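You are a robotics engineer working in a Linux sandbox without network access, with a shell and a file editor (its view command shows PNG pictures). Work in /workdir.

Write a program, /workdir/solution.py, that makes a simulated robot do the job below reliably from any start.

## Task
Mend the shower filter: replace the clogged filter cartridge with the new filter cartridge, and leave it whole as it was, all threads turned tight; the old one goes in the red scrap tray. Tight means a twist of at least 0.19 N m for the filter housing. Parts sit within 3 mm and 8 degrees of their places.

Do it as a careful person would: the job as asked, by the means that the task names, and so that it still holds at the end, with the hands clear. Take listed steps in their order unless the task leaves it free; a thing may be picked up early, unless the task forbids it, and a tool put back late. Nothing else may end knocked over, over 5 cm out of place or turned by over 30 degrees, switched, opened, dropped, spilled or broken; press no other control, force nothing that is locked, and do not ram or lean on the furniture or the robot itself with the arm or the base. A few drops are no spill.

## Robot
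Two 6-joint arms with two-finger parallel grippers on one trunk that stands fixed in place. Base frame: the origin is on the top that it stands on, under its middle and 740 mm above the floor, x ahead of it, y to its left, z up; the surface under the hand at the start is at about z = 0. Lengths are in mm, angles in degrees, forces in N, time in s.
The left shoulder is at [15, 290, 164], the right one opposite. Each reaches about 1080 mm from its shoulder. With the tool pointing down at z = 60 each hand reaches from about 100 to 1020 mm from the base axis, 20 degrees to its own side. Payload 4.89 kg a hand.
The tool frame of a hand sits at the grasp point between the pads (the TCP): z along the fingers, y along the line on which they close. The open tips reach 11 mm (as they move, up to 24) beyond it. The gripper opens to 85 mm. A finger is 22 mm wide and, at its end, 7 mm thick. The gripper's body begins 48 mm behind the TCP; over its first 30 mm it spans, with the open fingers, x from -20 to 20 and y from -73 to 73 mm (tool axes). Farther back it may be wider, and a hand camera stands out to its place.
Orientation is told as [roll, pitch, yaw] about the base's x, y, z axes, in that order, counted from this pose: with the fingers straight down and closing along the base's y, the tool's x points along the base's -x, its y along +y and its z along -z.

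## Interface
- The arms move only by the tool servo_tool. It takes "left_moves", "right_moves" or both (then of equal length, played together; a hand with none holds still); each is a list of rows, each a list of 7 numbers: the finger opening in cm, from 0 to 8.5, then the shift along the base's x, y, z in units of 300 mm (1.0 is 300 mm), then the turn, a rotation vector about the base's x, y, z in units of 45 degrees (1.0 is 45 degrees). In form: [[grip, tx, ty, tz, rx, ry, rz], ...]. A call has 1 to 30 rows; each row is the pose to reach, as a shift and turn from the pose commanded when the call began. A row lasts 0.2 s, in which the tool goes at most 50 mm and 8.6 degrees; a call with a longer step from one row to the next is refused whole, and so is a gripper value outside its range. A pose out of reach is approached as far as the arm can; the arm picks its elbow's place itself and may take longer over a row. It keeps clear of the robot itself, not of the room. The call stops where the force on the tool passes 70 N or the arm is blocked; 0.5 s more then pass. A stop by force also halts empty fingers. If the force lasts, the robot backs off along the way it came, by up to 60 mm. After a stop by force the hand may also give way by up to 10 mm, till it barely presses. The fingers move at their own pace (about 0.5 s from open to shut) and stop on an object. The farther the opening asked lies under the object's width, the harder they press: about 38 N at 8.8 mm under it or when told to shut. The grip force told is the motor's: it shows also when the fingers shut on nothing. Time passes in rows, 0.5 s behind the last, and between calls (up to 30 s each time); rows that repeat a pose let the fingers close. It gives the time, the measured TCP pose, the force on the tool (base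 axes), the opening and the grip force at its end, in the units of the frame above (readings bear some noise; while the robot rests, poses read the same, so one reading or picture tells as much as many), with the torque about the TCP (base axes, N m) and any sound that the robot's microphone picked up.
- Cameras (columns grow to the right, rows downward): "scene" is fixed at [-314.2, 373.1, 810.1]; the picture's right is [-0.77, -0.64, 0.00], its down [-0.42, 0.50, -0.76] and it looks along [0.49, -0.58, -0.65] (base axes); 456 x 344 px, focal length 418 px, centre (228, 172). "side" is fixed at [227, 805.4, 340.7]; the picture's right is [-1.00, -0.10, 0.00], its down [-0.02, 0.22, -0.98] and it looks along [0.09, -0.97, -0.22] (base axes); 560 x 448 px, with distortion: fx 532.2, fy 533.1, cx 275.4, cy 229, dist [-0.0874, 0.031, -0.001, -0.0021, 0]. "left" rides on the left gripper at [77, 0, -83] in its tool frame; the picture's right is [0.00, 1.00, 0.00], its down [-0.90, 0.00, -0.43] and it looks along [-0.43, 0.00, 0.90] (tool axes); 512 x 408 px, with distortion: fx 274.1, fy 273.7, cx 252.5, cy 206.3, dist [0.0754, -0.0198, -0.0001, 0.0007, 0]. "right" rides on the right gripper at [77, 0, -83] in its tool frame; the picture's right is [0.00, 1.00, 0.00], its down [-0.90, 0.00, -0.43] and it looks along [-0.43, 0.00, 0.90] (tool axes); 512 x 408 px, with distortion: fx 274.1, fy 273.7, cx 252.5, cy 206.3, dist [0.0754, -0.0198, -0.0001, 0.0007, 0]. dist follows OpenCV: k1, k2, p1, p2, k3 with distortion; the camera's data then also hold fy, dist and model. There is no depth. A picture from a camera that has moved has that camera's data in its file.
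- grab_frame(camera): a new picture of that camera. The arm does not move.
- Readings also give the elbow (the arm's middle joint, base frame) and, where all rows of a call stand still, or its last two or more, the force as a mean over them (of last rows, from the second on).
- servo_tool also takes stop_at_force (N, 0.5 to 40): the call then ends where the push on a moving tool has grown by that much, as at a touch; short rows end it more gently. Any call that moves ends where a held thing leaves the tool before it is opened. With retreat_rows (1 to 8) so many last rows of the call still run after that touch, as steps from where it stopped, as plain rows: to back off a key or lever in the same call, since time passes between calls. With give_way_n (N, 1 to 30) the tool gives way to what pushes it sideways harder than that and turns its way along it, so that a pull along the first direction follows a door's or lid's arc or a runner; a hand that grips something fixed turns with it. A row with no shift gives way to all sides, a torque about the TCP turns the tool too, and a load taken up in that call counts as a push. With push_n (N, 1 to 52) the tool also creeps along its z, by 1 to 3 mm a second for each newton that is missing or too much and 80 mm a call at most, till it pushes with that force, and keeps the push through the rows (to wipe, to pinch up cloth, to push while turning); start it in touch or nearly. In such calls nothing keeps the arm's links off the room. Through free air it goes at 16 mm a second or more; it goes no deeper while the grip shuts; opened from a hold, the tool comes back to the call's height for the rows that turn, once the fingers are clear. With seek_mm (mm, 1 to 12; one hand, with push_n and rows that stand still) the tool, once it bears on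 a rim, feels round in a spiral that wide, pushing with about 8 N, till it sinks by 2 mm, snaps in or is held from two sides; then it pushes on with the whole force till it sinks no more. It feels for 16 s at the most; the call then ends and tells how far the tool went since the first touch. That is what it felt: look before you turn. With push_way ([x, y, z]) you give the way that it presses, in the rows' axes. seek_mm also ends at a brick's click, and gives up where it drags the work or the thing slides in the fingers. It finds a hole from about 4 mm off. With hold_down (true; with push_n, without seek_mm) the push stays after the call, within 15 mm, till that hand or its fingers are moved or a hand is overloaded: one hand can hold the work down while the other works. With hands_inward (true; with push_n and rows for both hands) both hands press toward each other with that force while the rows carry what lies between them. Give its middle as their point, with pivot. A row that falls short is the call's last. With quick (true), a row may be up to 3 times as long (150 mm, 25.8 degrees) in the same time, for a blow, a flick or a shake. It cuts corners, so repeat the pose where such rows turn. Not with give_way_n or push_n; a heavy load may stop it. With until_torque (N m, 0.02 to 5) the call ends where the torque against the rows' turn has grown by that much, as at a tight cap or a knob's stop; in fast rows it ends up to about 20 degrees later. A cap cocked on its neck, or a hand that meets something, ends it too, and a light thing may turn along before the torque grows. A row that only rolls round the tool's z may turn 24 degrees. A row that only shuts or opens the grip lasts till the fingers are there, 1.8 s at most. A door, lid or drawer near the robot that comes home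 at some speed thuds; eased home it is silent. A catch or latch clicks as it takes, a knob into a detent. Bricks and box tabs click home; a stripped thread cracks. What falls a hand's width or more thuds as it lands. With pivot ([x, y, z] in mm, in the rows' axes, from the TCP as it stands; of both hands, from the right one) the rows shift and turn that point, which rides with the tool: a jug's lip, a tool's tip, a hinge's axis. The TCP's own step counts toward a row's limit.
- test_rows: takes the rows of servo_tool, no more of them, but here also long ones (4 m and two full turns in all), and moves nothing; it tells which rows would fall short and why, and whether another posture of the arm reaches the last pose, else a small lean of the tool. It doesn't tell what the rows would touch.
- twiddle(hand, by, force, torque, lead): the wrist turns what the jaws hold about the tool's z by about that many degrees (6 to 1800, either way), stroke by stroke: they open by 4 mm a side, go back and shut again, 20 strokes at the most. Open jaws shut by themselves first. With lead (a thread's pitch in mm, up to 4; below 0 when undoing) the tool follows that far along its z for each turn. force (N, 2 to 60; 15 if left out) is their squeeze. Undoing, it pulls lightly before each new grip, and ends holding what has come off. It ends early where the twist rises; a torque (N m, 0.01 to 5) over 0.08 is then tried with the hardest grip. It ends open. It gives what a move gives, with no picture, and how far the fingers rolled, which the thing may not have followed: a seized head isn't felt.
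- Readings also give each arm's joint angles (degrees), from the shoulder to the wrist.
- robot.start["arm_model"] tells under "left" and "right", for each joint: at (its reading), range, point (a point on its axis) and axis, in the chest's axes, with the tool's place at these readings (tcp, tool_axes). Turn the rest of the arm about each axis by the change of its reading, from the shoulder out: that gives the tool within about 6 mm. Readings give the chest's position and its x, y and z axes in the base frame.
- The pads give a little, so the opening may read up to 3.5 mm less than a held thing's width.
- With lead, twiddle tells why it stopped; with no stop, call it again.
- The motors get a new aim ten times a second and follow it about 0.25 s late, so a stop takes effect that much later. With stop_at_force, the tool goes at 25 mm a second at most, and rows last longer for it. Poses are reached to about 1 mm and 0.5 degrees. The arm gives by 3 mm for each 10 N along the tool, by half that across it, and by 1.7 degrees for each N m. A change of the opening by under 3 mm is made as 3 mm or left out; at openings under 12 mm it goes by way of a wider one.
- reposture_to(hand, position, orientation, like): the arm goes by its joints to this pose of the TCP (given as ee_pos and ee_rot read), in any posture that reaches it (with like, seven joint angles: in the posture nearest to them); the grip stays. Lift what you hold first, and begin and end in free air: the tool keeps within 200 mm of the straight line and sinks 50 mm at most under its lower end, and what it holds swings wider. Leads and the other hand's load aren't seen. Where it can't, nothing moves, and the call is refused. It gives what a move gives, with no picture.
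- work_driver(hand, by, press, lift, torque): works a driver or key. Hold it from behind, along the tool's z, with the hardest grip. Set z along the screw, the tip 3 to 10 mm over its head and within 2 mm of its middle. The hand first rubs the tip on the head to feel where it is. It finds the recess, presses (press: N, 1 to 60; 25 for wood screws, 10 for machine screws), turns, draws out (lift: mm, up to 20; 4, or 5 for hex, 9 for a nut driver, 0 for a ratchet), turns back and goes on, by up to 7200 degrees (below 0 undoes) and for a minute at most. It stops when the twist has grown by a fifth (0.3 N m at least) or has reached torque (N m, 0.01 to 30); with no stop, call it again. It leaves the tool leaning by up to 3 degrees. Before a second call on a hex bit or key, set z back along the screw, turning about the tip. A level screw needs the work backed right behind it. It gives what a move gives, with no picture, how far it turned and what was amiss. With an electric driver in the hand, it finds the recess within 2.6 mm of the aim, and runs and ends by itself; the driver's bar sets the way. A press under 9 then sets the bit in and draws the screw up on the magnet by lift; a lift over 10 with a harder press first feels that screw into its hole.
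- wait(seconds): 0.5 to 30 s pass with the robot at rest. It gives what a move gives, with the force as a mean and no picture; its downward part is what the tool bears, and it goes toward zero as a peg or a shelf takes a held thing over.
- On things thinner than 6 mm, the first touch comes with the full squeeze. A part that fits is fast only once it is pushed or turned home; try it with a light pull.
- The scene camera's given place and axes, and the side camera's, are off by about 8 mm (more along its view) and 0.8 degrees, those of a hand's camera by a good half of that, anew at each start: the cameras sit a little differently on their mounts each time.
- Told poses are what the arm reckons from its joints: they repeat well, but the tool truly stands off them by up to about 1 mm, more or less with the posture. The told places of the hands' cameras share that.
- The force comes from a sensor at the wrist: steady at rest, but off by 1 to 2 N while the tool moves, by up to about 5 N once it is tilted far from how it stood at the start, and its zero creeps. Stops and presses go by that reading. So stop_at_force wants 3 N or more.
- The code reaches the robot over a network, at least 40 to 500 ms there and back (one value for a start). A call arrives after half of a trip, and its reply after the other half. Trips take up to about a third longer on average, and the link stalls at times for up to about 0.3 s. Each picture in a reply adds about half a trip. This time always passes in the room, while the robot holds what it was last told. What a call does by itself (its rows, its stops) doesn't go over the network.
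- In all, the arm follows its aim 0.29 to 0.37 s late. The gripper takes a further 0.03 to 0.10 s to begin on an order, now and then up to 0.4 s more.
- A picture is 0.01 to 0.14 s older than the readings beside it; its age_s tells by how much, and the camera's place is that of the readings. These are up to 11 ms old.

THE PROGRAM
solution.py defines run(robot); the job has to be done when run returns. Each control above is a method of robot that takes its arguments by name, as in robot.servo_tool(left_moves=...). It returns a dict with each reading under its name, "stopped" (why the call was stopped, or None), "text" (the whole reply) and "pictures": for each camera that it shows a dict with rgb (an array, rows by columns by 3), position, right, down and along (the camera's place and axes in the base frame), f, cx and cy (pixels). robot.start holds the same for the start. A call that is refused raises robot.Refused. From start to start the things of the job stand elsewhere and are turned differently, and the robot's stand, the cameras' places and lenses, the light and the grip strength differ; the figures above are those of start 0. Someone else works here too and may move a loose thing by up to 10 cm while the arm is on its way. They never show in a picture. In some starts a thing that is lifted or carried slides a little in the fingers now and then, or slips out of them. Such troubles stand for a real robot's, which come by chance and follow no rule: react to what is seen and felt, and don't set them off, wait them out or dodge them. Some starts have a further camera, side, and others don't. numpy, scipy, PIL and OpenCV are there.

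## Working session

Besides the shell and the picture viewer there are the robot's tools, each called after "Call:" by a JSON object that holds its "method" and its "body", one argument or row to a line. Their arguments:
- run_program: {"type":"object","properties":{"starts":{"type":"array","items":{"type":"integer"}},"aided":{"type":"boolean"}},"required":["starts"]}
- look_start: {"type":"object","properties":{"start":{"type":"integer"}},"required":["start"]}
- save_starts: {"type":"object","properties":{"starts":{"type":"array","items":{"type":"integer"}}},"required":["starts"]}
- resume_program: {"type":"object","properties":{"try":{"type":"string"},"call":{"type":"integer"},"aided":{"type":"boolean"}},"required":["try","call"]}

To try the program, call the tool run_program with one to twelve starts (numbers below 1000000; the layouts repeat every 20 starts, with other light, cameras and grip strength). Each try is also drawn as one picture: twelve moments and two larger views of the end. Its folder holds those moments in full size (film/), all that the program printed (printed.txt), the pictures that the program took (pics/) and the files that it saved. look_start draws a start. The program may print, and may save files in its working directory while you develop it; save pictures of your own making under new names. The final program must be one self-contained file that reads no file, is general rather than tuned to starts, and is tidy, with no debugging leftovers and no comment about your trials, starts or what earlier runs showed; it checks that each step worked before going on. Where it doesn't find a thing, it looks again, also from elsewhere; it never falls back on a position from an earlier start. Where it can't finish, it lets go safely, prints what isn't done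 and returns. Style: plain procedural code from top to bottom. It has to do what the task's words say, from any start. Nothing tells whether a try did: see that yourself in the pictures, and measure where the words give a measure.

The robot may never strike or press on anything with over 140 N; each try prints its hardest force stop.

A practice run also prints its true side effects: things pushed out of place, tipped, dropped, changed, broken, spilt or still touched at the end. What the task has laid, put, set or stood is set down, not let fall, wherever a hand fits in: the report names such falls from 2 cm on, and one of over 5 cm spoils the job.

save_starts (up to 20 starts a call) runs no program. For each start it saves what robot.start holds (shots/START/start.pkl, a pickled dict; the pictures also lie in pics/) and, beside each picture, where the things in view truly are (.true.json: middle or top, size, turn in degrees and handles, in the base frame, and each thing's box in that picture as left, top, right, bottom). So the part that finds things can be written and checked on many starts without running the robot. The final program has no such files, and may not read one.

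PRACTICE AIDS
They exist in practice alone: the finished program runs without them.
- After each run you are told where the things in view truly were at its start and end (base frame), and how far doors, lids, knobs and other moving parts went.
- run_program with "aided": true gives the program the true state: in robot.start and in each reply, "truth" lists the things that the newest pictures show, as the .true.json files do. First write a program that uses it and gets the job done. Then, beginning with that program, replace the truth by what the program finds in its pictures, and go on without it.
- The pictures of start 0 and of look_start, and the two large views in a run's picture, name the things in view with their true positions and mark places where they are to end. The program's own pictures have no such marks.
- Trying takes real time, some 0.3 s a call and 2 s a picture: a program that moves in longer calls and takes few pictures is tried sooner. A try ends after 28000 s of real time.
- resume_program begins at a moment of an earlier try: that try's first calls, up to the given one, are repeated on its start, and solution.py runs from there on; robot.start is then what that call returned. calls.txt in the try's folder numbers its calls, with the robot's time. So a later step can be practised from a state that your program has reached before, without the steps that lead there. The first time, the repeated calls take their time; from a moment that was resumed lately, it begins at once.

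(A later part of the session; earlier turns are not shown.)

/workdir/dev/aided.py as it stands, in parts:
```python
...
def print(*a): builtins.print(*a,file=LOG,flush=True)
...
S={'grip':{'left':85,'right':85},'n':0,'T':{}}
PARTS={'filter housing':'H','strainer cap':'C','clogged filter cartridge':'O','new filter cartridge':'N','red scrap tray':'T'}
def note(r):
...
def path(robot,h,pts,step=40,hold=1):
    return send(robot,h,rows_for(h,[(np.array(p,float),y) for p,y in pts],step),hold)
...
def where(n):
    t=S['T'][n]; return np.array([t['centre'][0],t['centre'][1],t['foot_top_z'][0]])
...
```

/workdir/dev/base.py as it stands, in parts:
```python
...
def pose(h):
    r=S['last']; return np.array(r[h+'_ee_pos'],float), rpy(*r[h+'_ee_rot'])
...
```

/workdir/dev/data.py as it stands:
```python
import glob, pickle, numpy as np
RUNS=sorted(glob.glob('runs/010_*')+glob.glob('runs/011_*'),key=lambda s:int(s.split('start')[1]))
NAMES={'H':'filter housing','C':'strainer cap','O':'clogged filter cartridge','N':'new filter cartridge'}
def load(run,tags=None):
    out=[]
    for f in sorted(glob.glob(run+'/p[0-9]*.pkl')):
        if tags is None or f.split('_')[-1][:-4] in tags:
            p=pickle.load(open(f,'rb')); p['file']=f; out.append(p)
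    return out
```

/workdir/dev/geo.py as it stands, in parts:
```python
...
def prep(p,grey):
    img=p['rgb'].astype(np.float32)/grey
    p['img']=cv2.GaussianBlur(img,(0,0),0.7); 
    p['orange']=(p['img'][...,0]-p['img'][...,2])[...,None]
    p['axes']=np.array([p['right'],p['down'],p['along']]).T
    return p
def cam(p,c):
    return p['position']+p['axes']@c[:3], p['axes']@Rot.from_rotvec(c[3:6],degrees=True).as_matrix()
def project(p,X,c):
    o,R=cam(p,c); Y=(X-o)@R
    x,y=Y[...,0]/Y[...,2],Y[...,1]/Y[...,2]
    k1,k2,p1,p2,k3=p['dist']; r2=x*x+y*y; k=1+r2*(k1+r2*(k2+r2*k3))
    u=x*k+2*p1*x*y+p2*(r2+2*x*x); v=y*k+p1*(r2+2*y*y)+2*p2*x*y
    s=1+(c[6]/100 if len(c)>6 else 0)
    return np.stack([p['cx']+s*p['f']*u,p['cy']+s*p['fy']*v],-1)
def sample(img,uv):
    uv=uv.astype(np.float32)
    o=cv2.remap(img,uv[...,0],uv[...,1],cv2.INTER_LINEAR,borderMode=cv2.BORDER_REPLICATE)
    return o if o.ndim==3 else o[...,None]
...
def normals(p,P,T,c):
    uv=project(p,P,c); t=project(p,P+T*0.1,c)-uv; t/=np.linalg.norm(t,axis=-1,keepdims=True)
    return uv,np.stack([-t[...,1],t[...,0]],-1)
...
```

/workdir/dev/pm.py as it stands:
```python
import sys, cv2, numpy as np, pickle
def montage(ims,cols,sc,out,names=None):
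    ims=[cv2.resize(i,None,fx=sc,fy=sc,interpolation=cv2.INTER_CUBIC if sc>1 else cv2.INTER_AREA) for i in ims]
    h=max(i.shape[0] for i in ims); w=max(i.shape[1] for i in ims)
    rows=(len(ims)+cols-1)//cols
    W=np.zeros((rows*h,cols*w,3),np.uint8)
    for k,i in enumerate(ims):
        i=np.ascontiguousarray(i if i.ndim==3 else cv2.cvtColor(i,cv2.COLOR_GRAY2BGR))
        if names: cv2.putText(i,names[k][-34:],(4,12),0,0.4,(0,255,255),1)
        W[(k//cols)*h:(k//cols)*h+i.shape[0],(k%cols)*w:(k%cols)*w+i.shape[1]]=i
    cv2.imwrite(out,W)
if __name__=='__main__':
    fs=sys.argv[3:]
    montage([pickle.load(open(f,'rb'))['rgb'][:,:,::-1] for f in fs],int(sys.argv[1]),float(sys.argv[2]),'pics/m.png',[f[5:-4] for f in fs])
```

View /workdir/pics/m.png

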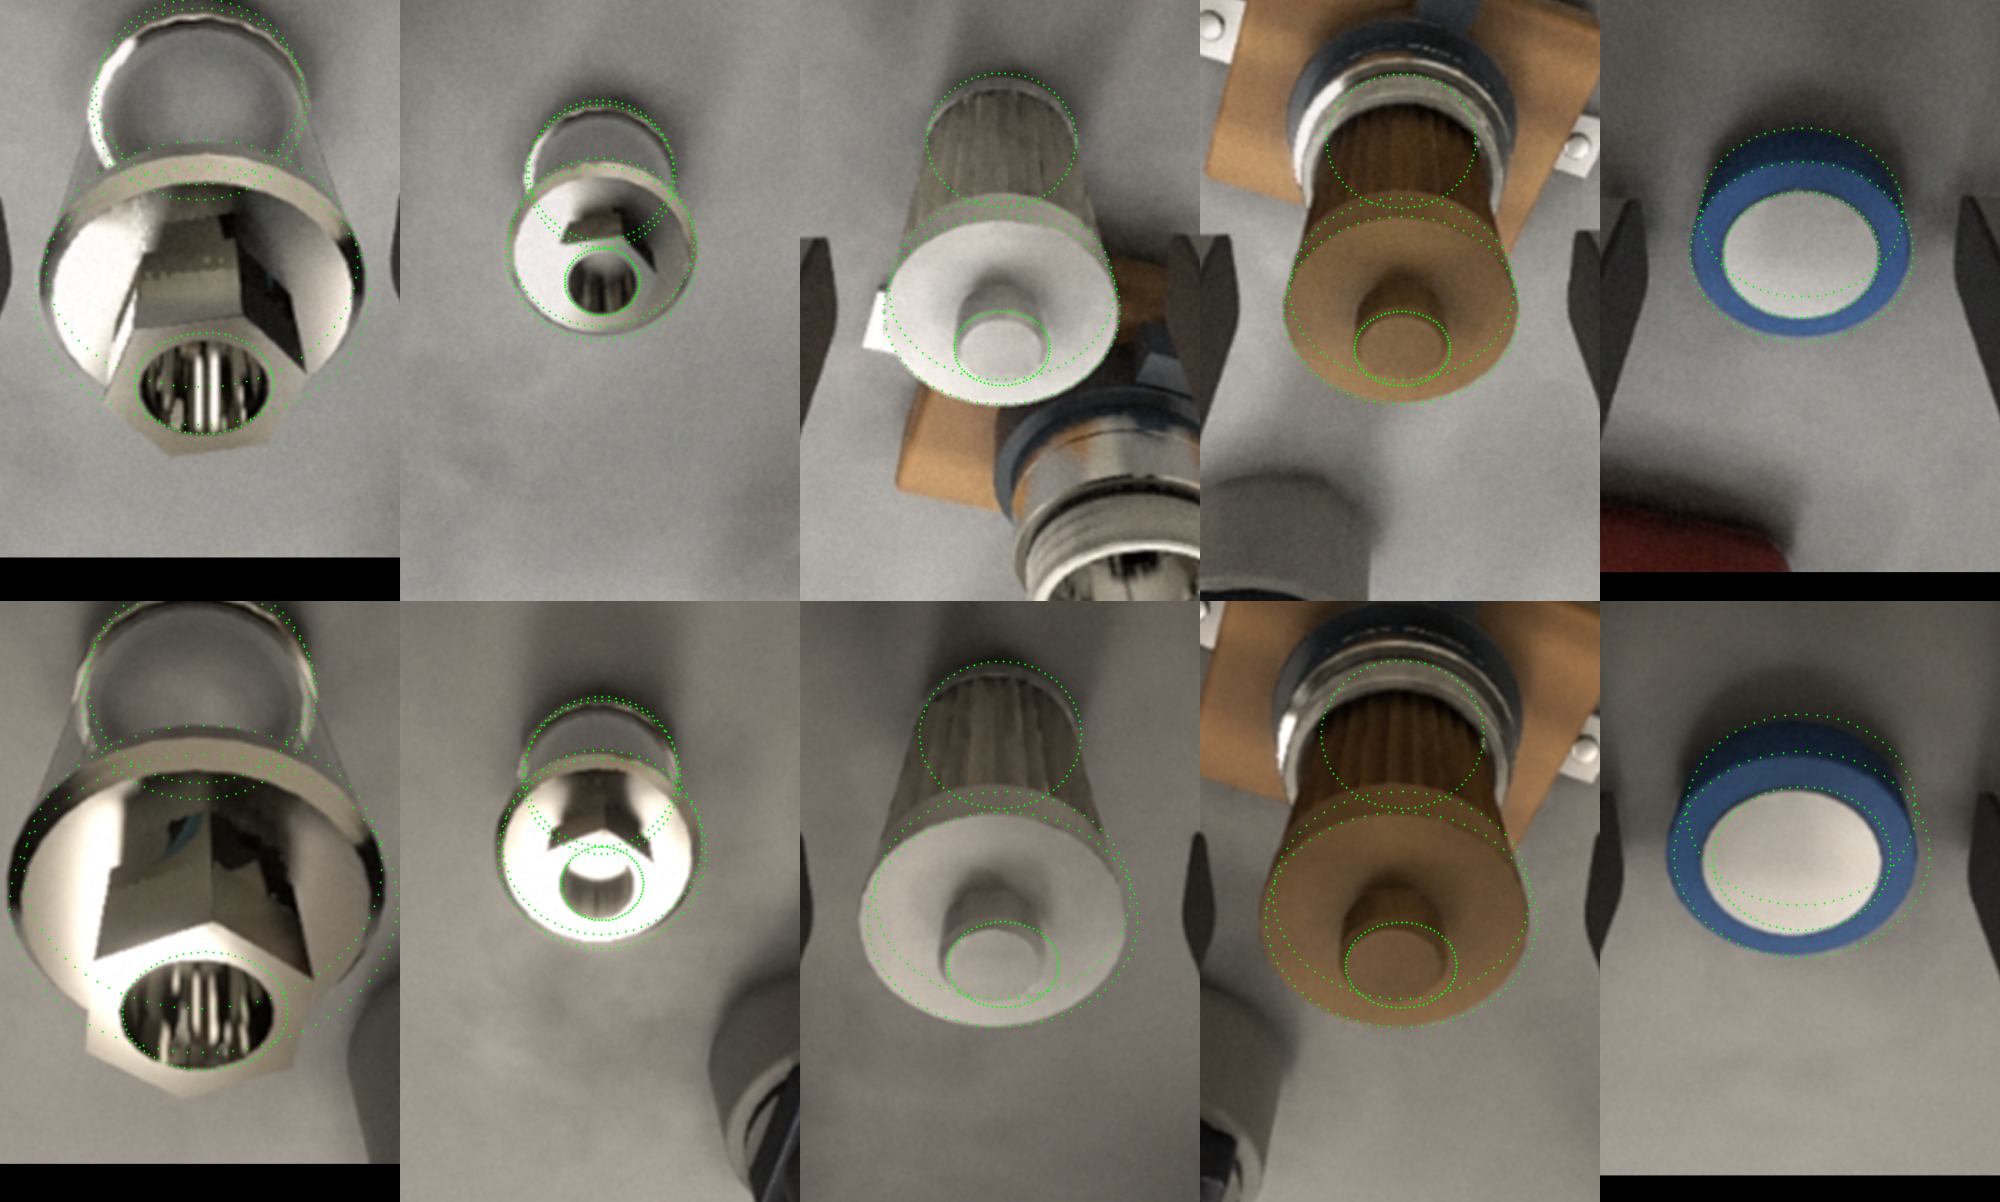

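```bash
cd /workdir && cat > dev/prof.py <<'EOF'
from geo import *
import pm
from scipy.optimize import minimize
CAL=pickle.load(open('dev/cal.pkl','rb'))
def field(p):
    img=np.sqrt(np.maximum(p['img'],0))*2
    gx=cv2.Sobel(img,cv2.CV_32F,1,0)/8; gy=cv2.Sobel(img,cv2.CV_32F,0,1)/8
    a,b,c=(gx*gx).mean(2),(gy*gy).mean(2),(gx*gy).mean(2)
    t=a+b+1e-9; m=np.sqrt(t); k=m/(m+0.04)/t
    return np.dstack([(a-b)*k,2*c*k]).astype(np.float32)
def rscore(p,c,C,r,z,ph):
    eye=cam(p,c)[0]; a0=np.arctan2(*(eye[:2]-C)[::-1]); ph=ph+a0
    r=np.asarray(r,float)[...,None]; z=np.asarray(z,float)[...,None]
    P=np.stack([C[0]+r*np.cos(ph),C[1]+r*np.sin(ph),z+0*ph],-1); T=np.stack([-np.sin(ph),np.cos(ph),0*ph],-1)
    uv,n=normals(p,P,T,c); sh=uv.shape[:-1]
    w=sample(p['w'],uv.reshape(-1,len(ph),2)).reshape(*sh,2)
    return (w[...,0]*(n[...,0]**2-n[...,1]**2)+w[...,1]*2*n[...,0]*n[...,1]).mean(-1)
full=np.linspace(0,2*np.pi,60,endpoint=False); near=np.linspace(-1.3,1.3,30); far=np.linspace(1.3,2*np.pi-1.3,30)
REF={'H':[(9.6,96),(27,77)],'N':[(21,72)],'C':[(14.7,13)]}
rs,zs=np.meshgrid(np.arange(4,33,0.25),np.arange(100,-4,-0.25))
ims=[]
for k in 'HNC':
    acc=[0,0]; n=0
    for r in RUNS:
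        al=load(r); grey=np.median(al[0]['rgb'][:240].reshape(-1,3),0).astype(np.float32); c=CAL[r][:7]
        for p in al:
            t=p['truth'].get(NAMES[k])
            if t is None or t['tilt'] or t['foot_top_z'][0]>1 or p['tag'] in('survey',): continue
            C=np.array(t['centre'][:2]); u=project(p,np.array(t['centre']),c)
            if not(60<u[0]<450 and 50<u[1]<(220 if p['tag']!='at'+k else 330)): continue
            if (np.array(t['centre'])-p['position'])@p['along']<0 or np.linalg.norm(t['centre']-p['position'])>330: continue
            prep(p,grey); p['w']=field(p)
            g=[(sum(rscore(p,c,C+[dx,dy],a,b,full) for a,b in REF[k]),dx,dy) for dx in np.arange(-2,2.1,.33) for dy in np.arange(-2,2.1,.33)]
            s,dx,dy=max(g); C=C+[dx,dy]
            acc[0]=acc[0]+rscore(p,c,C,rs.ravel(),zs.ravel(),near)[:].reshape(rs.shape) if 0 else acc[0]+np.array([rscore(p,c,C,a,b,near) for a,b in zip(rs[::2],zs[::2])])
            acc[1]=acc[1]+np.array([rscore(p,c,C,a,b,far) for a,b in zip(rs[::2],zs[::2])]); n+=1
    print(k,n)
    for j,a in enumerate(acc):
        a=a/n; mx=(a==cv2.dilate(a,np.ones((7,7))))&(a>0.17)
        print('  ',['near','far'][j],[(float(rs[0,x]),float(zs[::2][y,0]),round(float(a[y,x]),2)) for y,x in zip(*np.nonzero(mx))])
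        ims.append(cv2.resize(np.clip(a*400,0,255).astype(np.uint8),None,fx=2,fy=4))
pm.montage(ims,6,1,'pics/m.png')
EOF
time python3 dev/prof.py
```

```text
Traceback (most recent call last):
  File "/workdir/dev/prof.py", line 29, in <module>
    C=np.array(t['centre'][:2]); u=project(p,np.array(t['centre']),c)
                                   ~~~~~~~^^^^^^^^^^^^^^^^^^^^^^^^^^^
  File "/workdir/dev/geo.py", line 15, in project
    o,R=cam(p,c); Y=(X-o)@R
        ~~~^^^^^
  File "/workdir/dev/geo.py", line 13, in cam
    return p['position']+p['axes']@c[:3], p['axes']@Rot.from_rotvec(c[3:6],degrees=True).as_matrix()
                         ~^^^^^^^^
KeyError: 'axes'

real	0m1.170s
user	0m0.924s
sys	0m0.101s
```

View /workdir/pics/m.png

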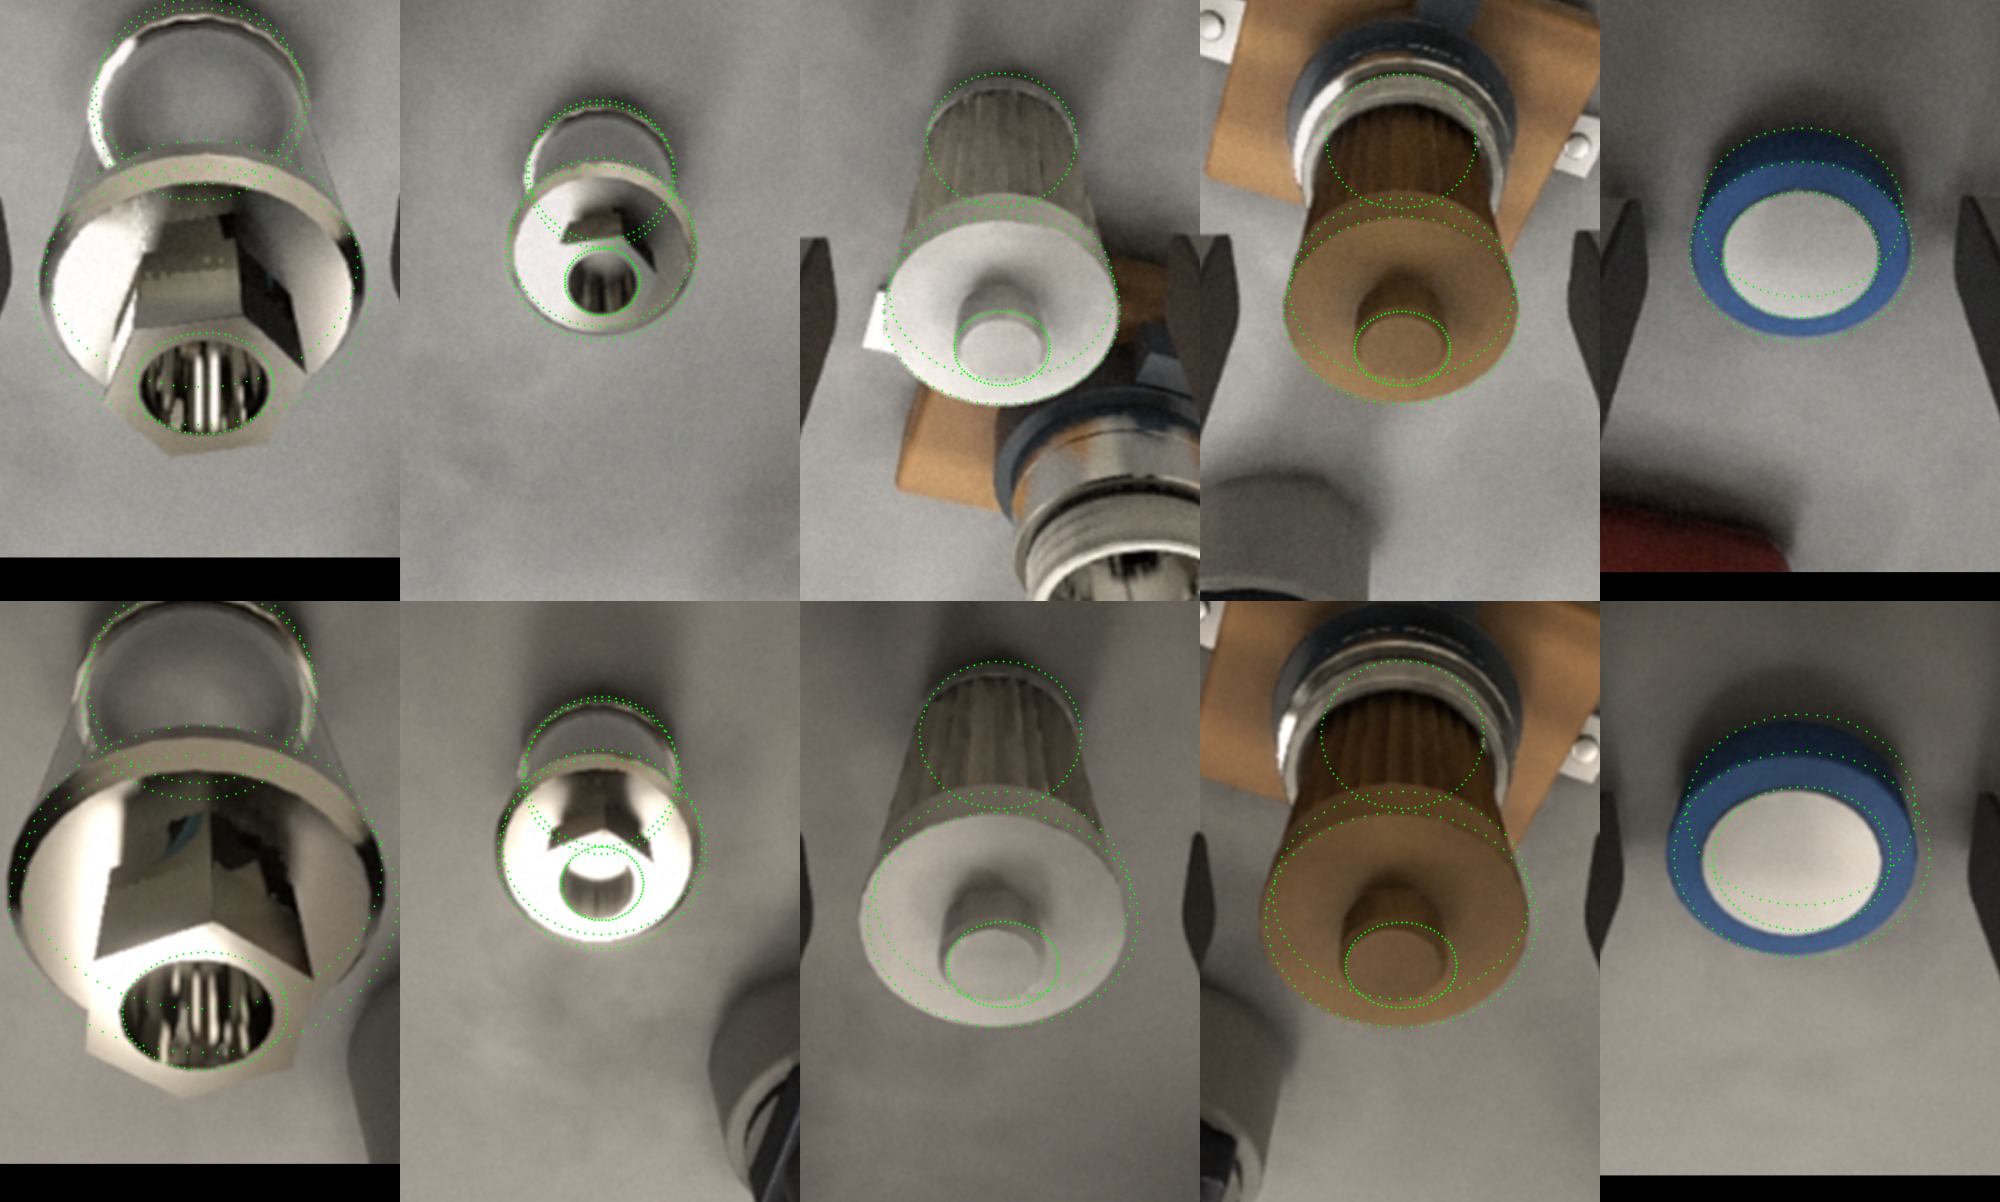

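```bash
cd /workdir && sed -i "s/            C=np.array(t\['centre'\]\[:2\]); u=/            prep(p,grey); C=np.array(t['centre'][:2]); u=/" dev/prof.py && time python3 dev/prof.py
```

```text
H 62
   near [(9.25, 96.0, 0.59), (13.0, 95.0, 0.52), (29.75, 87.0, 0.3), (8.25, 80.5, 0.33), (24.75, 79.5, 0.64), (28.0, 77.0, 0.55), (13.25, 73.5, 0.42), (22.25, 68.0, 0.35), (23.0, 16.0, 0.31), (26.0, 13.0, 0.66), (29.75, 11.0, 0.58), (32.5, -3.5, 0.43)]
   far [(13.25, 96.5, 0.24), (9.5, 96.0, 0.78), (4.5, 83.0, 0.18), (25.0, 80.5, 0.5), (6.75, 77.0, 0.21), (27.75, 77.0, 0.47)]
N 69
   near [(7.0, 80.0, 0.63), (20.75, 72.0, 0.74), (9.5, 69.0, 0.48), (7.25, 68.5, 0.52), (20.75, 63.0, 0.61), (10.0, 55.0, 0.23), (20.5, 9.0, 0.36), (21.25, 2.5, 0.39), (23.75, -2.0, 0.37)]
   far [(6.75, 80.0, 0.38), (12.5, 79.5, 0.22), (12.75, 73.5, 0.21), (20.75, 72.0, 0.77)]
C 62
   near [(32.75, 39.0, 0.2), (32.75, 29.5, 0.23), (25.0, 28.0, 0.33), (32.5, 23.0, 0.25), (26.5, 22.5, 0.36), (14.75, 13.0, 0.84), (20.25, 11.0, 0.77), (21.0, 1.0, 0.66), (11.0, -3.5, 0.42), (23.25, -3.5, 0.48)]
   far [(14.75, 13.0, 0.84), (21.0, 11.5, 0.7), (21.25, 0.0, 0.41)]
real	1m33.529s
user	1m19.468s
sys	0m0.603s
```

```bash
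cd /workdir && cat > dev/vis.py <<'EOF'
import cv2
import numpy as np
from scipy.optimize import least_squares
from scipy.spatial.transform import Rotation as Rot

UP = np.array([0.0, 0.0, 1.0])
HOUSING, CAP, OLD, NEW = 'housing', 'strainer cap', 'clogged cartridge', 'new cartridge'
BLOCK, TRAY, LEAFLET = 'filter block', 'scrap tray', 'leaflet'

CARTRIDGE = dict(
    radius=21, height=80, grasp=76, shut=32, open=66, skin=36,
    rings=[(6.9, 80, 1, 1), (20.8, 72, 1, 1), (20.8, 63, 0, 1), (20.8, 9, 0, 1), (21, 0.5, -1, 1)],
    walls=[(20.8, 0, 72), (6.9, 72, 80)])
PARTS = {
    HOUSING: dict(
        radius=29.5, height=96, grasp=76, shut=44, open=74, skin=80, colour='any',
        rings=[(9.4, 96, 1, 0), (24.9, 80, 1, 0), (27.8, 77, 1, 1), (26, 13, 0, 1), (29.7, 11, 0, 1),
               (29.7, 0, -1, 1)],
        walls=[(27.5, 12, 77)]),
    CAP: dict(
        radius=21, height=13, grasp=24, shut=37, open=62, skin=9, colour='blue',
        rings=[(14.7, 13, 1, 0), (20.8, 11.3, 1, 1), (21, 0.5, -1, 1)],
        walls=[(21, 0, 12)]),
    OLD: dict(CARTRIDGE, colour='brown'),
    NEW: dict(CARTRIDGE, colour='grey'),
}
FLATS = {
    BLOCK: dict(colour='brown', corners=[(-45, -55, 22.7), (45, -55, 22.7), (45, 55, 22.7), (-45, 55, 22.7)]),
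    TRAY: dict(colour='red', corners=[(-75, -55, 30), (75, -55, 30), (75, 55, 30), (-75, 55, 30)]),
    LEAFLET: dict(colour='pale', corners=[(0, -210, 0), (153, -210, 265), (153, 210, 265), (0, 210, 0)]),
}


def unit(v):
    return v / np.maximum(np.linalg.norm(v, axis=-1, keepdims=True), 1e-9)


def finger_reach(opening):
    return 24.0 - 13.0 * (opening / 85.0) ** 2.6


def make_view(picture, tcp, tool, opening, grey):
    rgb = picture['rgb'].astype(np.float32)
    lens = np.array([[picture['f'], 0, picture['cx']], [0, picture.get('fy', picture['f']), picture['cy']], [0, 0, 1]])
    maps = cv2.initUndistortRectifyMap(lens, np.array(picture.get('dist', np.zeros(5)), float), None, lens,
                                       rgb.shape[1::-1], cv2.CV_32FC1)
    img = cv2.remap(rgb / grey, *maps, cv2.INTER_CUBIC, borderMode=cv2.BORDER_REPLICATE)
    inside = cv2.remap(np.ones(rgb.shape[:2], np.float32), *maps, cv2.INTER_NEAREST)
    told = np.array([picture['right'], picture['down'], picture['along']], float).T
    return dict(img=np.maximum(img, 0.01), inside=inside, f=np.diag(lens)[:2], centre=lens[:2, 2],
                told=(np.array(picture['position'], float), told), tcp=tcp, tool=tool, opening=opening, fields={})


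def aimed(view, mount):
    eye, axes = view['told']
    return dict(view, eye=eye + axes @ mount[:3], axes=axes @ Rot.from_rotvec(mount[3:6], degrees=True).as_matrix())


def pixels(view, points):
    local = (points - view['eye']) @ view['axes']
    return view['centre'] + view['f'] * local[..., :2] / np.maximum(local[..., 2:], 1)


def sample(img, uv):
    flat = uv.reshape(-1, uv.shape[-2], 2).astype(np.float32)
    return cv2.remap(img, flat, None, cv2.INTER_LINEAR).reshape(uv.shape[:-1] + img.shape[2:])


def open_sky(view):
    mask = view['inside'].copy()
    w, tip = view['opening'] / 2, finger_reach(view['opening'])
    for side in (1, -1):
        for piece in ([(12, w - 1, tip + 1), (12, w + 10, tip + 1), (12, w - 1, -18), (14, w + 20, -18)],
                      [(14, w, -16), (16, w + 22, -16), (20, 78, -38), (20, 78, -60), (20, 0.4 * w + 5, -60)]):
            corners = np.array([(s * x, side * y, z) for x, y, z in piece for s in (1, -1)])
            uv = pixels(view, view['tcp'] + view['tool'].apply(corners))
            cv2.fillConvexPoly(mask, cv2.convexHull(np.round(uv).astype(np.int32)), 0)
    return cv2.erode(mask, np.ones((3, 3)), borderValue=0)


def colour_mask(view, colour):
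    r, g, b = cv2.split(cv2.GaussianBlur(view['img'], (0, 0), 1))
    warm, yellow = (r - b) / (r + b), (g - b) / (r + b)
    return {'any': g > 0, 'blue': warm < -0.18, 'grey': np.abs(warm) < 0.14, 'pale': (np.abs(warm) < 0.14) & (g > 1.05),
            'brown': (warm > 0.17) & (yellow > 0.25 * warm), 'red': (warm > 0.25) & (yellow < 0.2 * warm)
            }[colour].astype(np.float32)


def edge_field(view, blur):
    if blur not in view['fields']:
        img = cv2.GaussianBlur(2 * np.sqrt(view['img']), (0, 0), blur)
        gx, gy = (cv2.Sobel(img, cv2.CV_32F, *way) * (blur + 0.5) / 8 for way in ((1, 0), (0, 1)))
        xx, yy, xy = (gx * gx).mean(2), (gy * gy).mean(2), (gx * gy).mean(2)
        view['fields'][blur] = np.dstack([xx - yy, 2 * xy]) / (xx + yy + 0.025 ** 2)[..., None]
    return view['fields'][blur]


def round_outline(part, poses, eye):
    foot, axis = poses[:, None, :3], unit(poses[:, None, 3:])
    above = ((eye - foot) * axis).sum(-1, keepdims=True)
    near = eye - foot - above * axis
    sine = np.minimum(part['radius'] / np.linalg.norm(near, axis=-1, keepdims=True), 1)
    near = unit(near)
    side = np.cross(axis, near)
    points, steps = [], []
    for r, h, face, wall in part['rings']:
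        count = int(r * 0.6) + 8
        span = np.where(face * (above - h) > 0, np.pi, wall * np.arccos(sine))
        turn = span * ((2 * np.arange(count)[:, None] + 1) / count - 1)
        points.append(foot + h * axis + r * (np.cos(turn) * near + np.sin(turn) * side))
        steps.append((np.cos(turn) * side - np.sin(turn) * near) * 2 * r * span / count)
    for r, low, high in part['walls']:
        count = int((high - low) / 9) + 2
        heights = low + (high - low) * (np.arange(count)[:, None] + 0.5) / count
        for hand in (1, -1):
            points.append(foot + heights * axis + r * (sine * near + hand * np.sqrt(1 - sine ** 2) * side))
            steps.append(axis * (sine < 1) * (high - low) / count + 0 * heights)
    turn = np.linspace(0, 2 * np.pi, 10, endpoint=False)[:, None]
    skin = foot + part['skin'] * axis + 0.85 * part['radius'] * (np.cos(turn) * near + np.sin(turn) * side)
    return np.concatenate(points, 1), np.concatenate(steps, 1), skin


def flat_outline(flat, poses):
    corners = np.array(flat['corners'], float)
    sides = np.roll(corners, -1, 0) - corners
    points = (corners[:, None] + sides[:, None] * np.linspace(0.08, 0.92, 16)[:, None]).reshape(-1, 3)
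    skin = corners.mean(0) + 0.88 * (points[::3] - corners.mean(0))
    turn = Rot.from_euler('z', poses[:, 2:], degrees=True).as_matrix().transpose(0, 2, 1)
    shift = poses[:, None] * [1, 1, 0]
    return points @ turn + shift, np.repeat(sides / 16, 16, 0) @ turn, skin @ turn + shift


def trace(view, name, poses):
    if name in PARTS:
        points, steps, skin = round_outline(PARTS[name], poses, view['eye'])
    else:
        points, steps, skin = flat_outline(FLATS[name], poses)
    uv = pixels(view, points)
    along = (pixels(view, points + 0.01 * steps) - uv) * 100
    return uv, unit(along[..., ::-1] * [1, -1]), np.linalg.norm(along, axis=-1), pixels(view, skin)


def blur_for(view, point, mm):
    return max(0.7, round(2 * mm * view['f'][0] / np.linalg.norm(view['eye'] - point)) / 2)


def scores(views, name, poses, mm):
    out = np.zeros((len(views), len(poses)))
    place = poses.mean(0)[:3] * (1 if name in PARTS else np.array([1, 1, 0]))
    for row, view in zip(out, views):
        sky, colour = open_sky(view), colour_mask(view, {**PARTS, **FLATS}[name]['colour'])
        field = edge_field(view, blur_for(view, place, mm))
        for i in range(0, len(poses), 2000):
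            uv, normal, length, skin = trace(view, name, poses[i:i + 2000])
            seen, edge = length * sample(sky, uv), sample(field, uv)
            agree = edge[..., 0] * (normal[..., 0] ** 2 - normal[..., 1] ** 2) + edge[..., 1] * 2 * normal.prod(-1)
            share = (sample(colour * sky, skin).sum(1) + 0.1) / (sample(sky, skin).sum(1) + 0.2)
            row[i:i + 2000] = (agree * seen).sum(1) / np.maximum(seen.sum(1), 0.7 * length.sum(1)) * np.minimum(share / 0.6, 1)
    return np.sort(out, 0)[-(len(views) // 2 + 1):].mean(0)


def nearest_edges(img, uv, normal, reach):
    offsets = np.arange(-reach - 1, reach + 1.1, 0.5)
    profile = sample(img, uv[:, None] + offsets[:, None] * normal[:, None])
    slope = np.linalg.norm(profile[:, 4:] - profile[:, :-4], axis=-1) / 2
    offsets, rows = offsets[2:-2], np.arange(len(uv))
    best = np.clip(np.argmax(slope * (1 - 0.5 * (offsets / reach) ** 2), 1), 1, len(offsets) - 2)
    a, b, c = slope[rows, best - 1], slope[rows, best], slope[rows, best + 1]
    peak = offsets[best] + np.clip(0.25 * (a - c) / np.minimum(a - 2 * b + c, -1e-6), -0.5, 0.5)
    return uv + peak[:, None] * normal, b ** 2 / (b ** 2 + 0.03 ** 2) * (b >= 0.9 * np.maximum(a, c))


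def fit(views, name, pose, ways):
    """Moves the pose along the given ways (rows, each as long as it is likely) till its outline lies on edges."""
    x = np.zeros(len(ways))
    for mm in (2.5, 1.5, 1.0, 1.0):
        found = []
        for view in views:
            uv, normal, length, _ = (a[0] for a in trace(view, name, (pose + x @ ways)[None]))
            reach = max(2, blur_for(view, pose[:3] if name in PARTS else pose * [1, 1, 0], mm))
            edges, sure = nearest_edges(cv2.GaussianBlur(view['img'], (0, 0), 0.7), uv, normal, reach)
            found.append((view, edges, normal * np.sqrt(sure * sample(open_sky(view), uv) * np.minimum(length / 5, 1))[:, None]))

        def misses(x):
            return np.concatenate([((trace(view, name, (pose + x @ ways)[None])[0][0] - edges) * normal).sum(1)
                                   for view, edges, normal in found] + [x])
        x = least_squares(misses, x, loss='soft_l1', f_scale=0.4, max_nfev=8).x
    return pose + x @ ways


def best_match(views, name, poses, ways, mm):
    rough = scores(views, name, poses, mm)
    picks = []
    for i in np.argsort(-rough)[:300]:
        if len(picks) < 4 and rough[i] > 0.7 * rough.max() and all(
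                np.linalg.norm((poses[i] - p) * ([1, 1, 1, 20, 20, 20] if name in PARTS else 1)) > 4 * mm for p in picks):
            picks.append(poses[i])
    fitted = np.array([fit(views, name, p, ways) for p in picks or poses[:1]])
    fine = scores(views, name, fitted, 0.5)
    return fitted[fine.argmax()], fine.max()


def disc(centre, radius, step):
    line = np.arange(-(radius // step), radius // step + 1) * step
    grid = np.stack(np.meshgrid(line, line), -1).reshape(-1, 2)
    return grid[np.linalg.norm(grid, axis=1) <= radius] + centre[:2]


def combine(places, rest):
    return np.c_[np.repeat(places, len(rest), 0), np.tile(rest, (len(places), 1))]
EOF
cat > dev/t1.py <<'EOF'
import sys,time; sys.path.insert(0,'dev')
from vis import *; from data import *; import pm
CAL=pickle.load(open('dev/cal.pkl','rb'))
KEY={'H':HOUSING,'C':CAP,'O':OLD,'N':NEW}
def views(r,tags=None,cal=True):
    ps=load(r); grey=np.median(ps[0]['rgb'][:240].reshape(-1,3),0).astype(np.float32); out=[]
    for p in ps:
        if tags is None or p['tag'] in tags:
            tool=Rot.from_euler('xyz',p['rot'],degrees=True)*Rot.from_euler('y',180,degrees=True)
            v=aimed(make_view(p,p['tcp'],tool,p['opening'],grey),CAL[r][:6]*cal); v.update(truth=p['truth'],tag=p['tag'],file=p['file']); out.append(v)
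    return out
def draw(v,items,sc=1):
    im=np.clip(v['img'][:,:,::-1]*130,0,255).astype(np.uint8).copy(); im[open_sky(v)==0,0]+=60
    im=cv2.resize(im,None,fx=sc,fy=sc,interpolation=cv2.INTER_CUBIC)
    for n,p in items:
        uv,_,l,sk=trace(v,n,np.array(p,float)[None])
        for u in uv[0][l[0]>0.1]: cv2.circle(im,tuple(np.round(np.clip(u,-999,999)*sc+(sc-1)/2).astype(int)),1,(0,255,0),-1)
    return im
if __name__=='__main__':
    ims=[]
    for r in (RUNS[0],RUNS[12],RUNS[11]):
        for v in views(r,['survey','heldH','heldC','atN'])[:4]:
            T=v['truth']; L=T['leaflet']; a=np.radians(L['yaw']+90)
            ims.append(draw(v,[(BLOCK,[*CAL[r][7:9],0]),(TRAY,[*T['scrap']['top'][:2],T['scrap']['yaw']]),(LEAFLET,[L['centre'][0]-97*np.cos(a),L['centre'][1]-97*np.sin(a),L['yaw']+90])]))
    pm.montage(ims,4,0.95,'pics/m.png')
EOF
python3 dev/t1.py
```

```text
(no output)
```

View /workdir/pics/m.png

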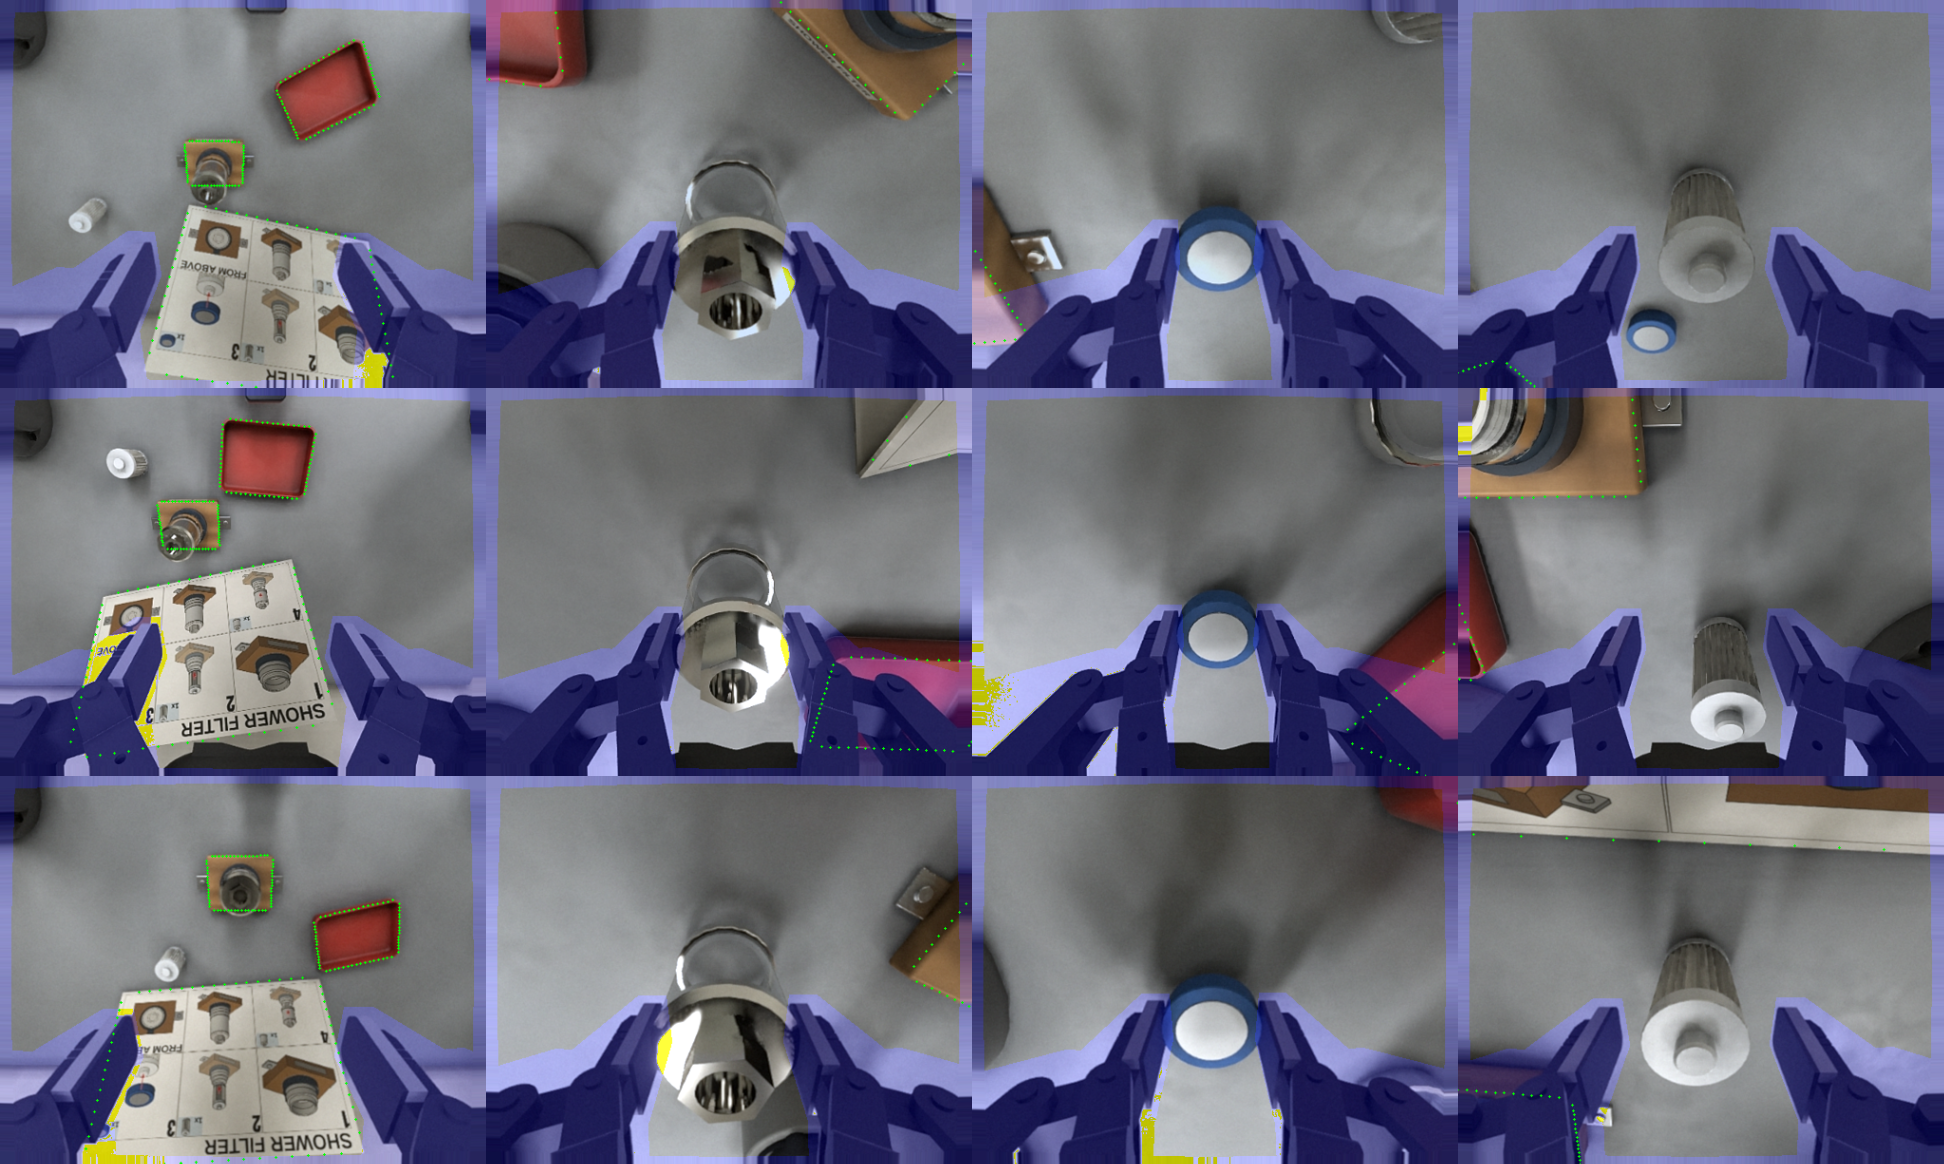

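```bash
cd /workdir && cat > dev/t2.py <<'EOF'
from t1 import *
np.set_printoptions(precision=1,suppress=True,linewidth=200)
XY=np.eye(6)[:2]*10
for r in RUNS[int(sys.argv[1])::2]:
    t0=time.time()
    v0=views(r,['survey'],False); T=v0[0]['truth']; A=np.array(T[NAMES['H']]['centre'][:2])
    b,sb=best_match(v0,BLOCK,combine(disc(np.array([300,0]),330,7),np.arange(-90,90,10)[:,None]),np.eye(3)*10,3.5); t1=time.time()
    vs=views(r,['survey','cal'])
    t,st=best_match(vs[:2],TRAY,combine(disc(np.array([280,100]),350,10),np.arange(-90,90,10)[:,None]),np.eye(3)*10,5); t2=time.time()
    L=T['leaflet']; a=np.radians(L['yaw']+90); Lt=np.array([L['centre'][0]-97*np.cos(a),L['centre'][1]-97*np.sin(a),L['yaw']+90])
    l,sl=best_match(vs,LEAFLET,combine(disc(A+[150,0],250,16),np.arange(-45,46,4)[:,None]),np.eye(3)*10,8); t3=time.time()
    g=disc(A,400,4); n,sn=best_match(vs,NEW,combine(g,[[0,0,0,1]]),XY,2); t4=time.time()
    g=g[np.linalg.norm(g-n[:2],axis=1)>40]; n2,sn2=best_match(vs,NEW,combine(g,[[0,0,0,1]]),XY,2)
    print(r[-7:],'B',b-[*A,0],round(sb,2),'T',t-[*T['scrap']['top'][:2],(T['scrap']['yaw']+90)%180-90],round(st,2),'L',l-Lt,round(sl,2),'N',n[:2]-T[NAMES['N']]['centre'][:2],round(sn,2),'2nd',round(sn2,2),np.diff([t0,t1,t2,t3,t4]),flush=True)
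EOF
(OMP_NUM_THREADS=1 python3 dev/t2.py 0 > /tmp/a.txt 2>&1 &  OMP_NUM_THREADS=1 python3 dev/t2.py 1 > /tmp/b.txt 2>&1; wait); cat /tmp/a.txt /tmp/b.txt
```

```text
_start1 B [159.2   3.   76.1] 0.72 T [ 3.5 -6.1  1.9] 0.54 L [ 2.1 -1.5 -0.2] 0.48 N [ 1.4 -1.8] 0.68 2nd 0.44 [3.  3.  2.3 7.8]
_start3 B [ 158.8 -101.9   74.8] 0.69 T [ 0.8 -0.9  0.5] 0.66 L [ 0.5 -2.5  0.5] 0.34 N [-0.2 -0.8] 0.75 2nd 0.37 [2.4 3.4 3.6 7.8]
_start5 B [ 2.8 -2.1  0. ] 0.71 T [-0.9 -6.   3.8] 0.57 L [ 1.8 -0.1  0.6] 0.41 N [-0.5 -1.1] 0.69 2nd 0.37 [2.9 2.9 2.2 7.4]
_start7 B [163.6 -21.5 -83.9] 0.59 T [ 0.6 -0.1  1.7] 0.82 L [-1.9  0.1  0.4] 0.46 N [ 1.9 -0.9] 0.69 2nd 0.43 [3.2 3.4 2.2 7.5]
start10 B [ 228.5 -147.5   69.9] 0.62 T [ 0.1 -4.5  3.9] 0.47 L [ 11.8 143.8  -0.6] 0.29 N [-1.2  0.4] 0.77 2nd 0.37 [3.5 2.8 2.2 6.7]
start12 B [ 3.4 -7.5  0.1] 0.49 T [-0.9 -3.6  0.5] 0.45 L [ 3.   0.6 -0.3] 0.42 N [-0.5 -0.7] 0.74 2nd 0.33 [2.3 2.8 2.7 7.5]
start14 B [323.1 183.6 -20.1] 0.48 T [ 4.7  1.2 -3.7] 0.71 L [0.9 1.5 0.1] 0.42 N [-0.5 -0.1] 0.75 2nd 0.37 [2.9 3.  2.1 7.5]
start16 B [-12.    0.2  -0.4] 0.66 T [-2.1 -1.6 -0.5] 0.57 L [-0.9 -3.6  1.5] 0.34 N [0.3 0.3] 0.67 2nd 0.38 [3.1 3.7 3.  8.4]
start18 B [232.2 -13.4 -90.4] 0.65 T [ 2.1 -3.7 -3.2] 0.79 L [-4.5 -4.5  5.6] 0.21 N [-0.4 -0.9] 0.82 2nd 0.46 [3.1 3.  2.1 8.2]
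_start2 B [ 262.9 -111.2  -84.5] 0.81 T [  -3.8   -3.4 -180.4] 0.47 L [  19.5 -144.3   -0.1] 0.32 N [-0.5 -1.8] 0.73 2nd 0.4 [2.7 3.1 2.7 7.5]
_start4 B [ 221.4 -199.9   -8.1] 0.74 T [  -1.3   -3.4 -180.1] 0.58 L [3.1 4.2 0.2] 0.26 N [-1.1  0.4] 0.82 2nd 0.34 [3.  3.6 3.  8.1]
_start6 B [-6.  -3.4 -0.4] 0.62 T [-6.8 -4.4  0.7] 0.44 L [1.7 0.6 0.2] 0.41 N [0.2 0.1] 0.8 2nd 0.35 [3.2 3.4 2.  8.5]
_start8 B [-4.9  3.5  0.1] 0.66 T [ -0.  -12.5   1.7] 0.39 L [ 3.8  6.2 -0.3] 0.28 N [ 0.5 -1.4] 0.63 2nd 0.44 [2.6 2.8 2.5 8.6]
start11 B [-2.3  0.2  0.7] 0.68 T [-1.2 -2.5  2.4] 0.43 L [ 1.2  0.9 -0. ] 0.37 N [-0.8 -0.9] 0.71 2nd 0.36 [2.4 2.7 2.  7. ]
start13 B [-3.   0.1  0. ] 0.69 T [ 2.7 -7.8 -3.4] 0.4 L [5.3 1.8 0.5] 0.22 N [-1.7  0.3] 0.66 2nd 0.36 [2.6 2.8 2.8 7.4]
start15 B [ 140.7 -226.3  -20.8] 0.67 T [-0.4 -2.4  1.3] 0.46 L [-2.2  3.2 -0.6] 0.39 N [-0.7  0. ] 0.58 2nd 0.41 [2.4 4.1 2.1 7.4]
start17 B [ 3.   1.6 -0.4] 0.66 T [-2.1 -0.9  0.8] 0.83 L [-3.8  8.8 -0.3] 0.29 N [-1.9  0.6] 0.74 2nd 0.44 [3.2 3.3 2.9 7.2]
start19 B [-4.5 -4.4 -0.1] 0.71 T [10.6  2.4 -1.2] 0.48 L [ 1.3 -1.4 -0.1] 0.47 N [ 0.4 -1.5] 0.68 2nd 0.43 [3.  3.3 2.9 9. ]
```

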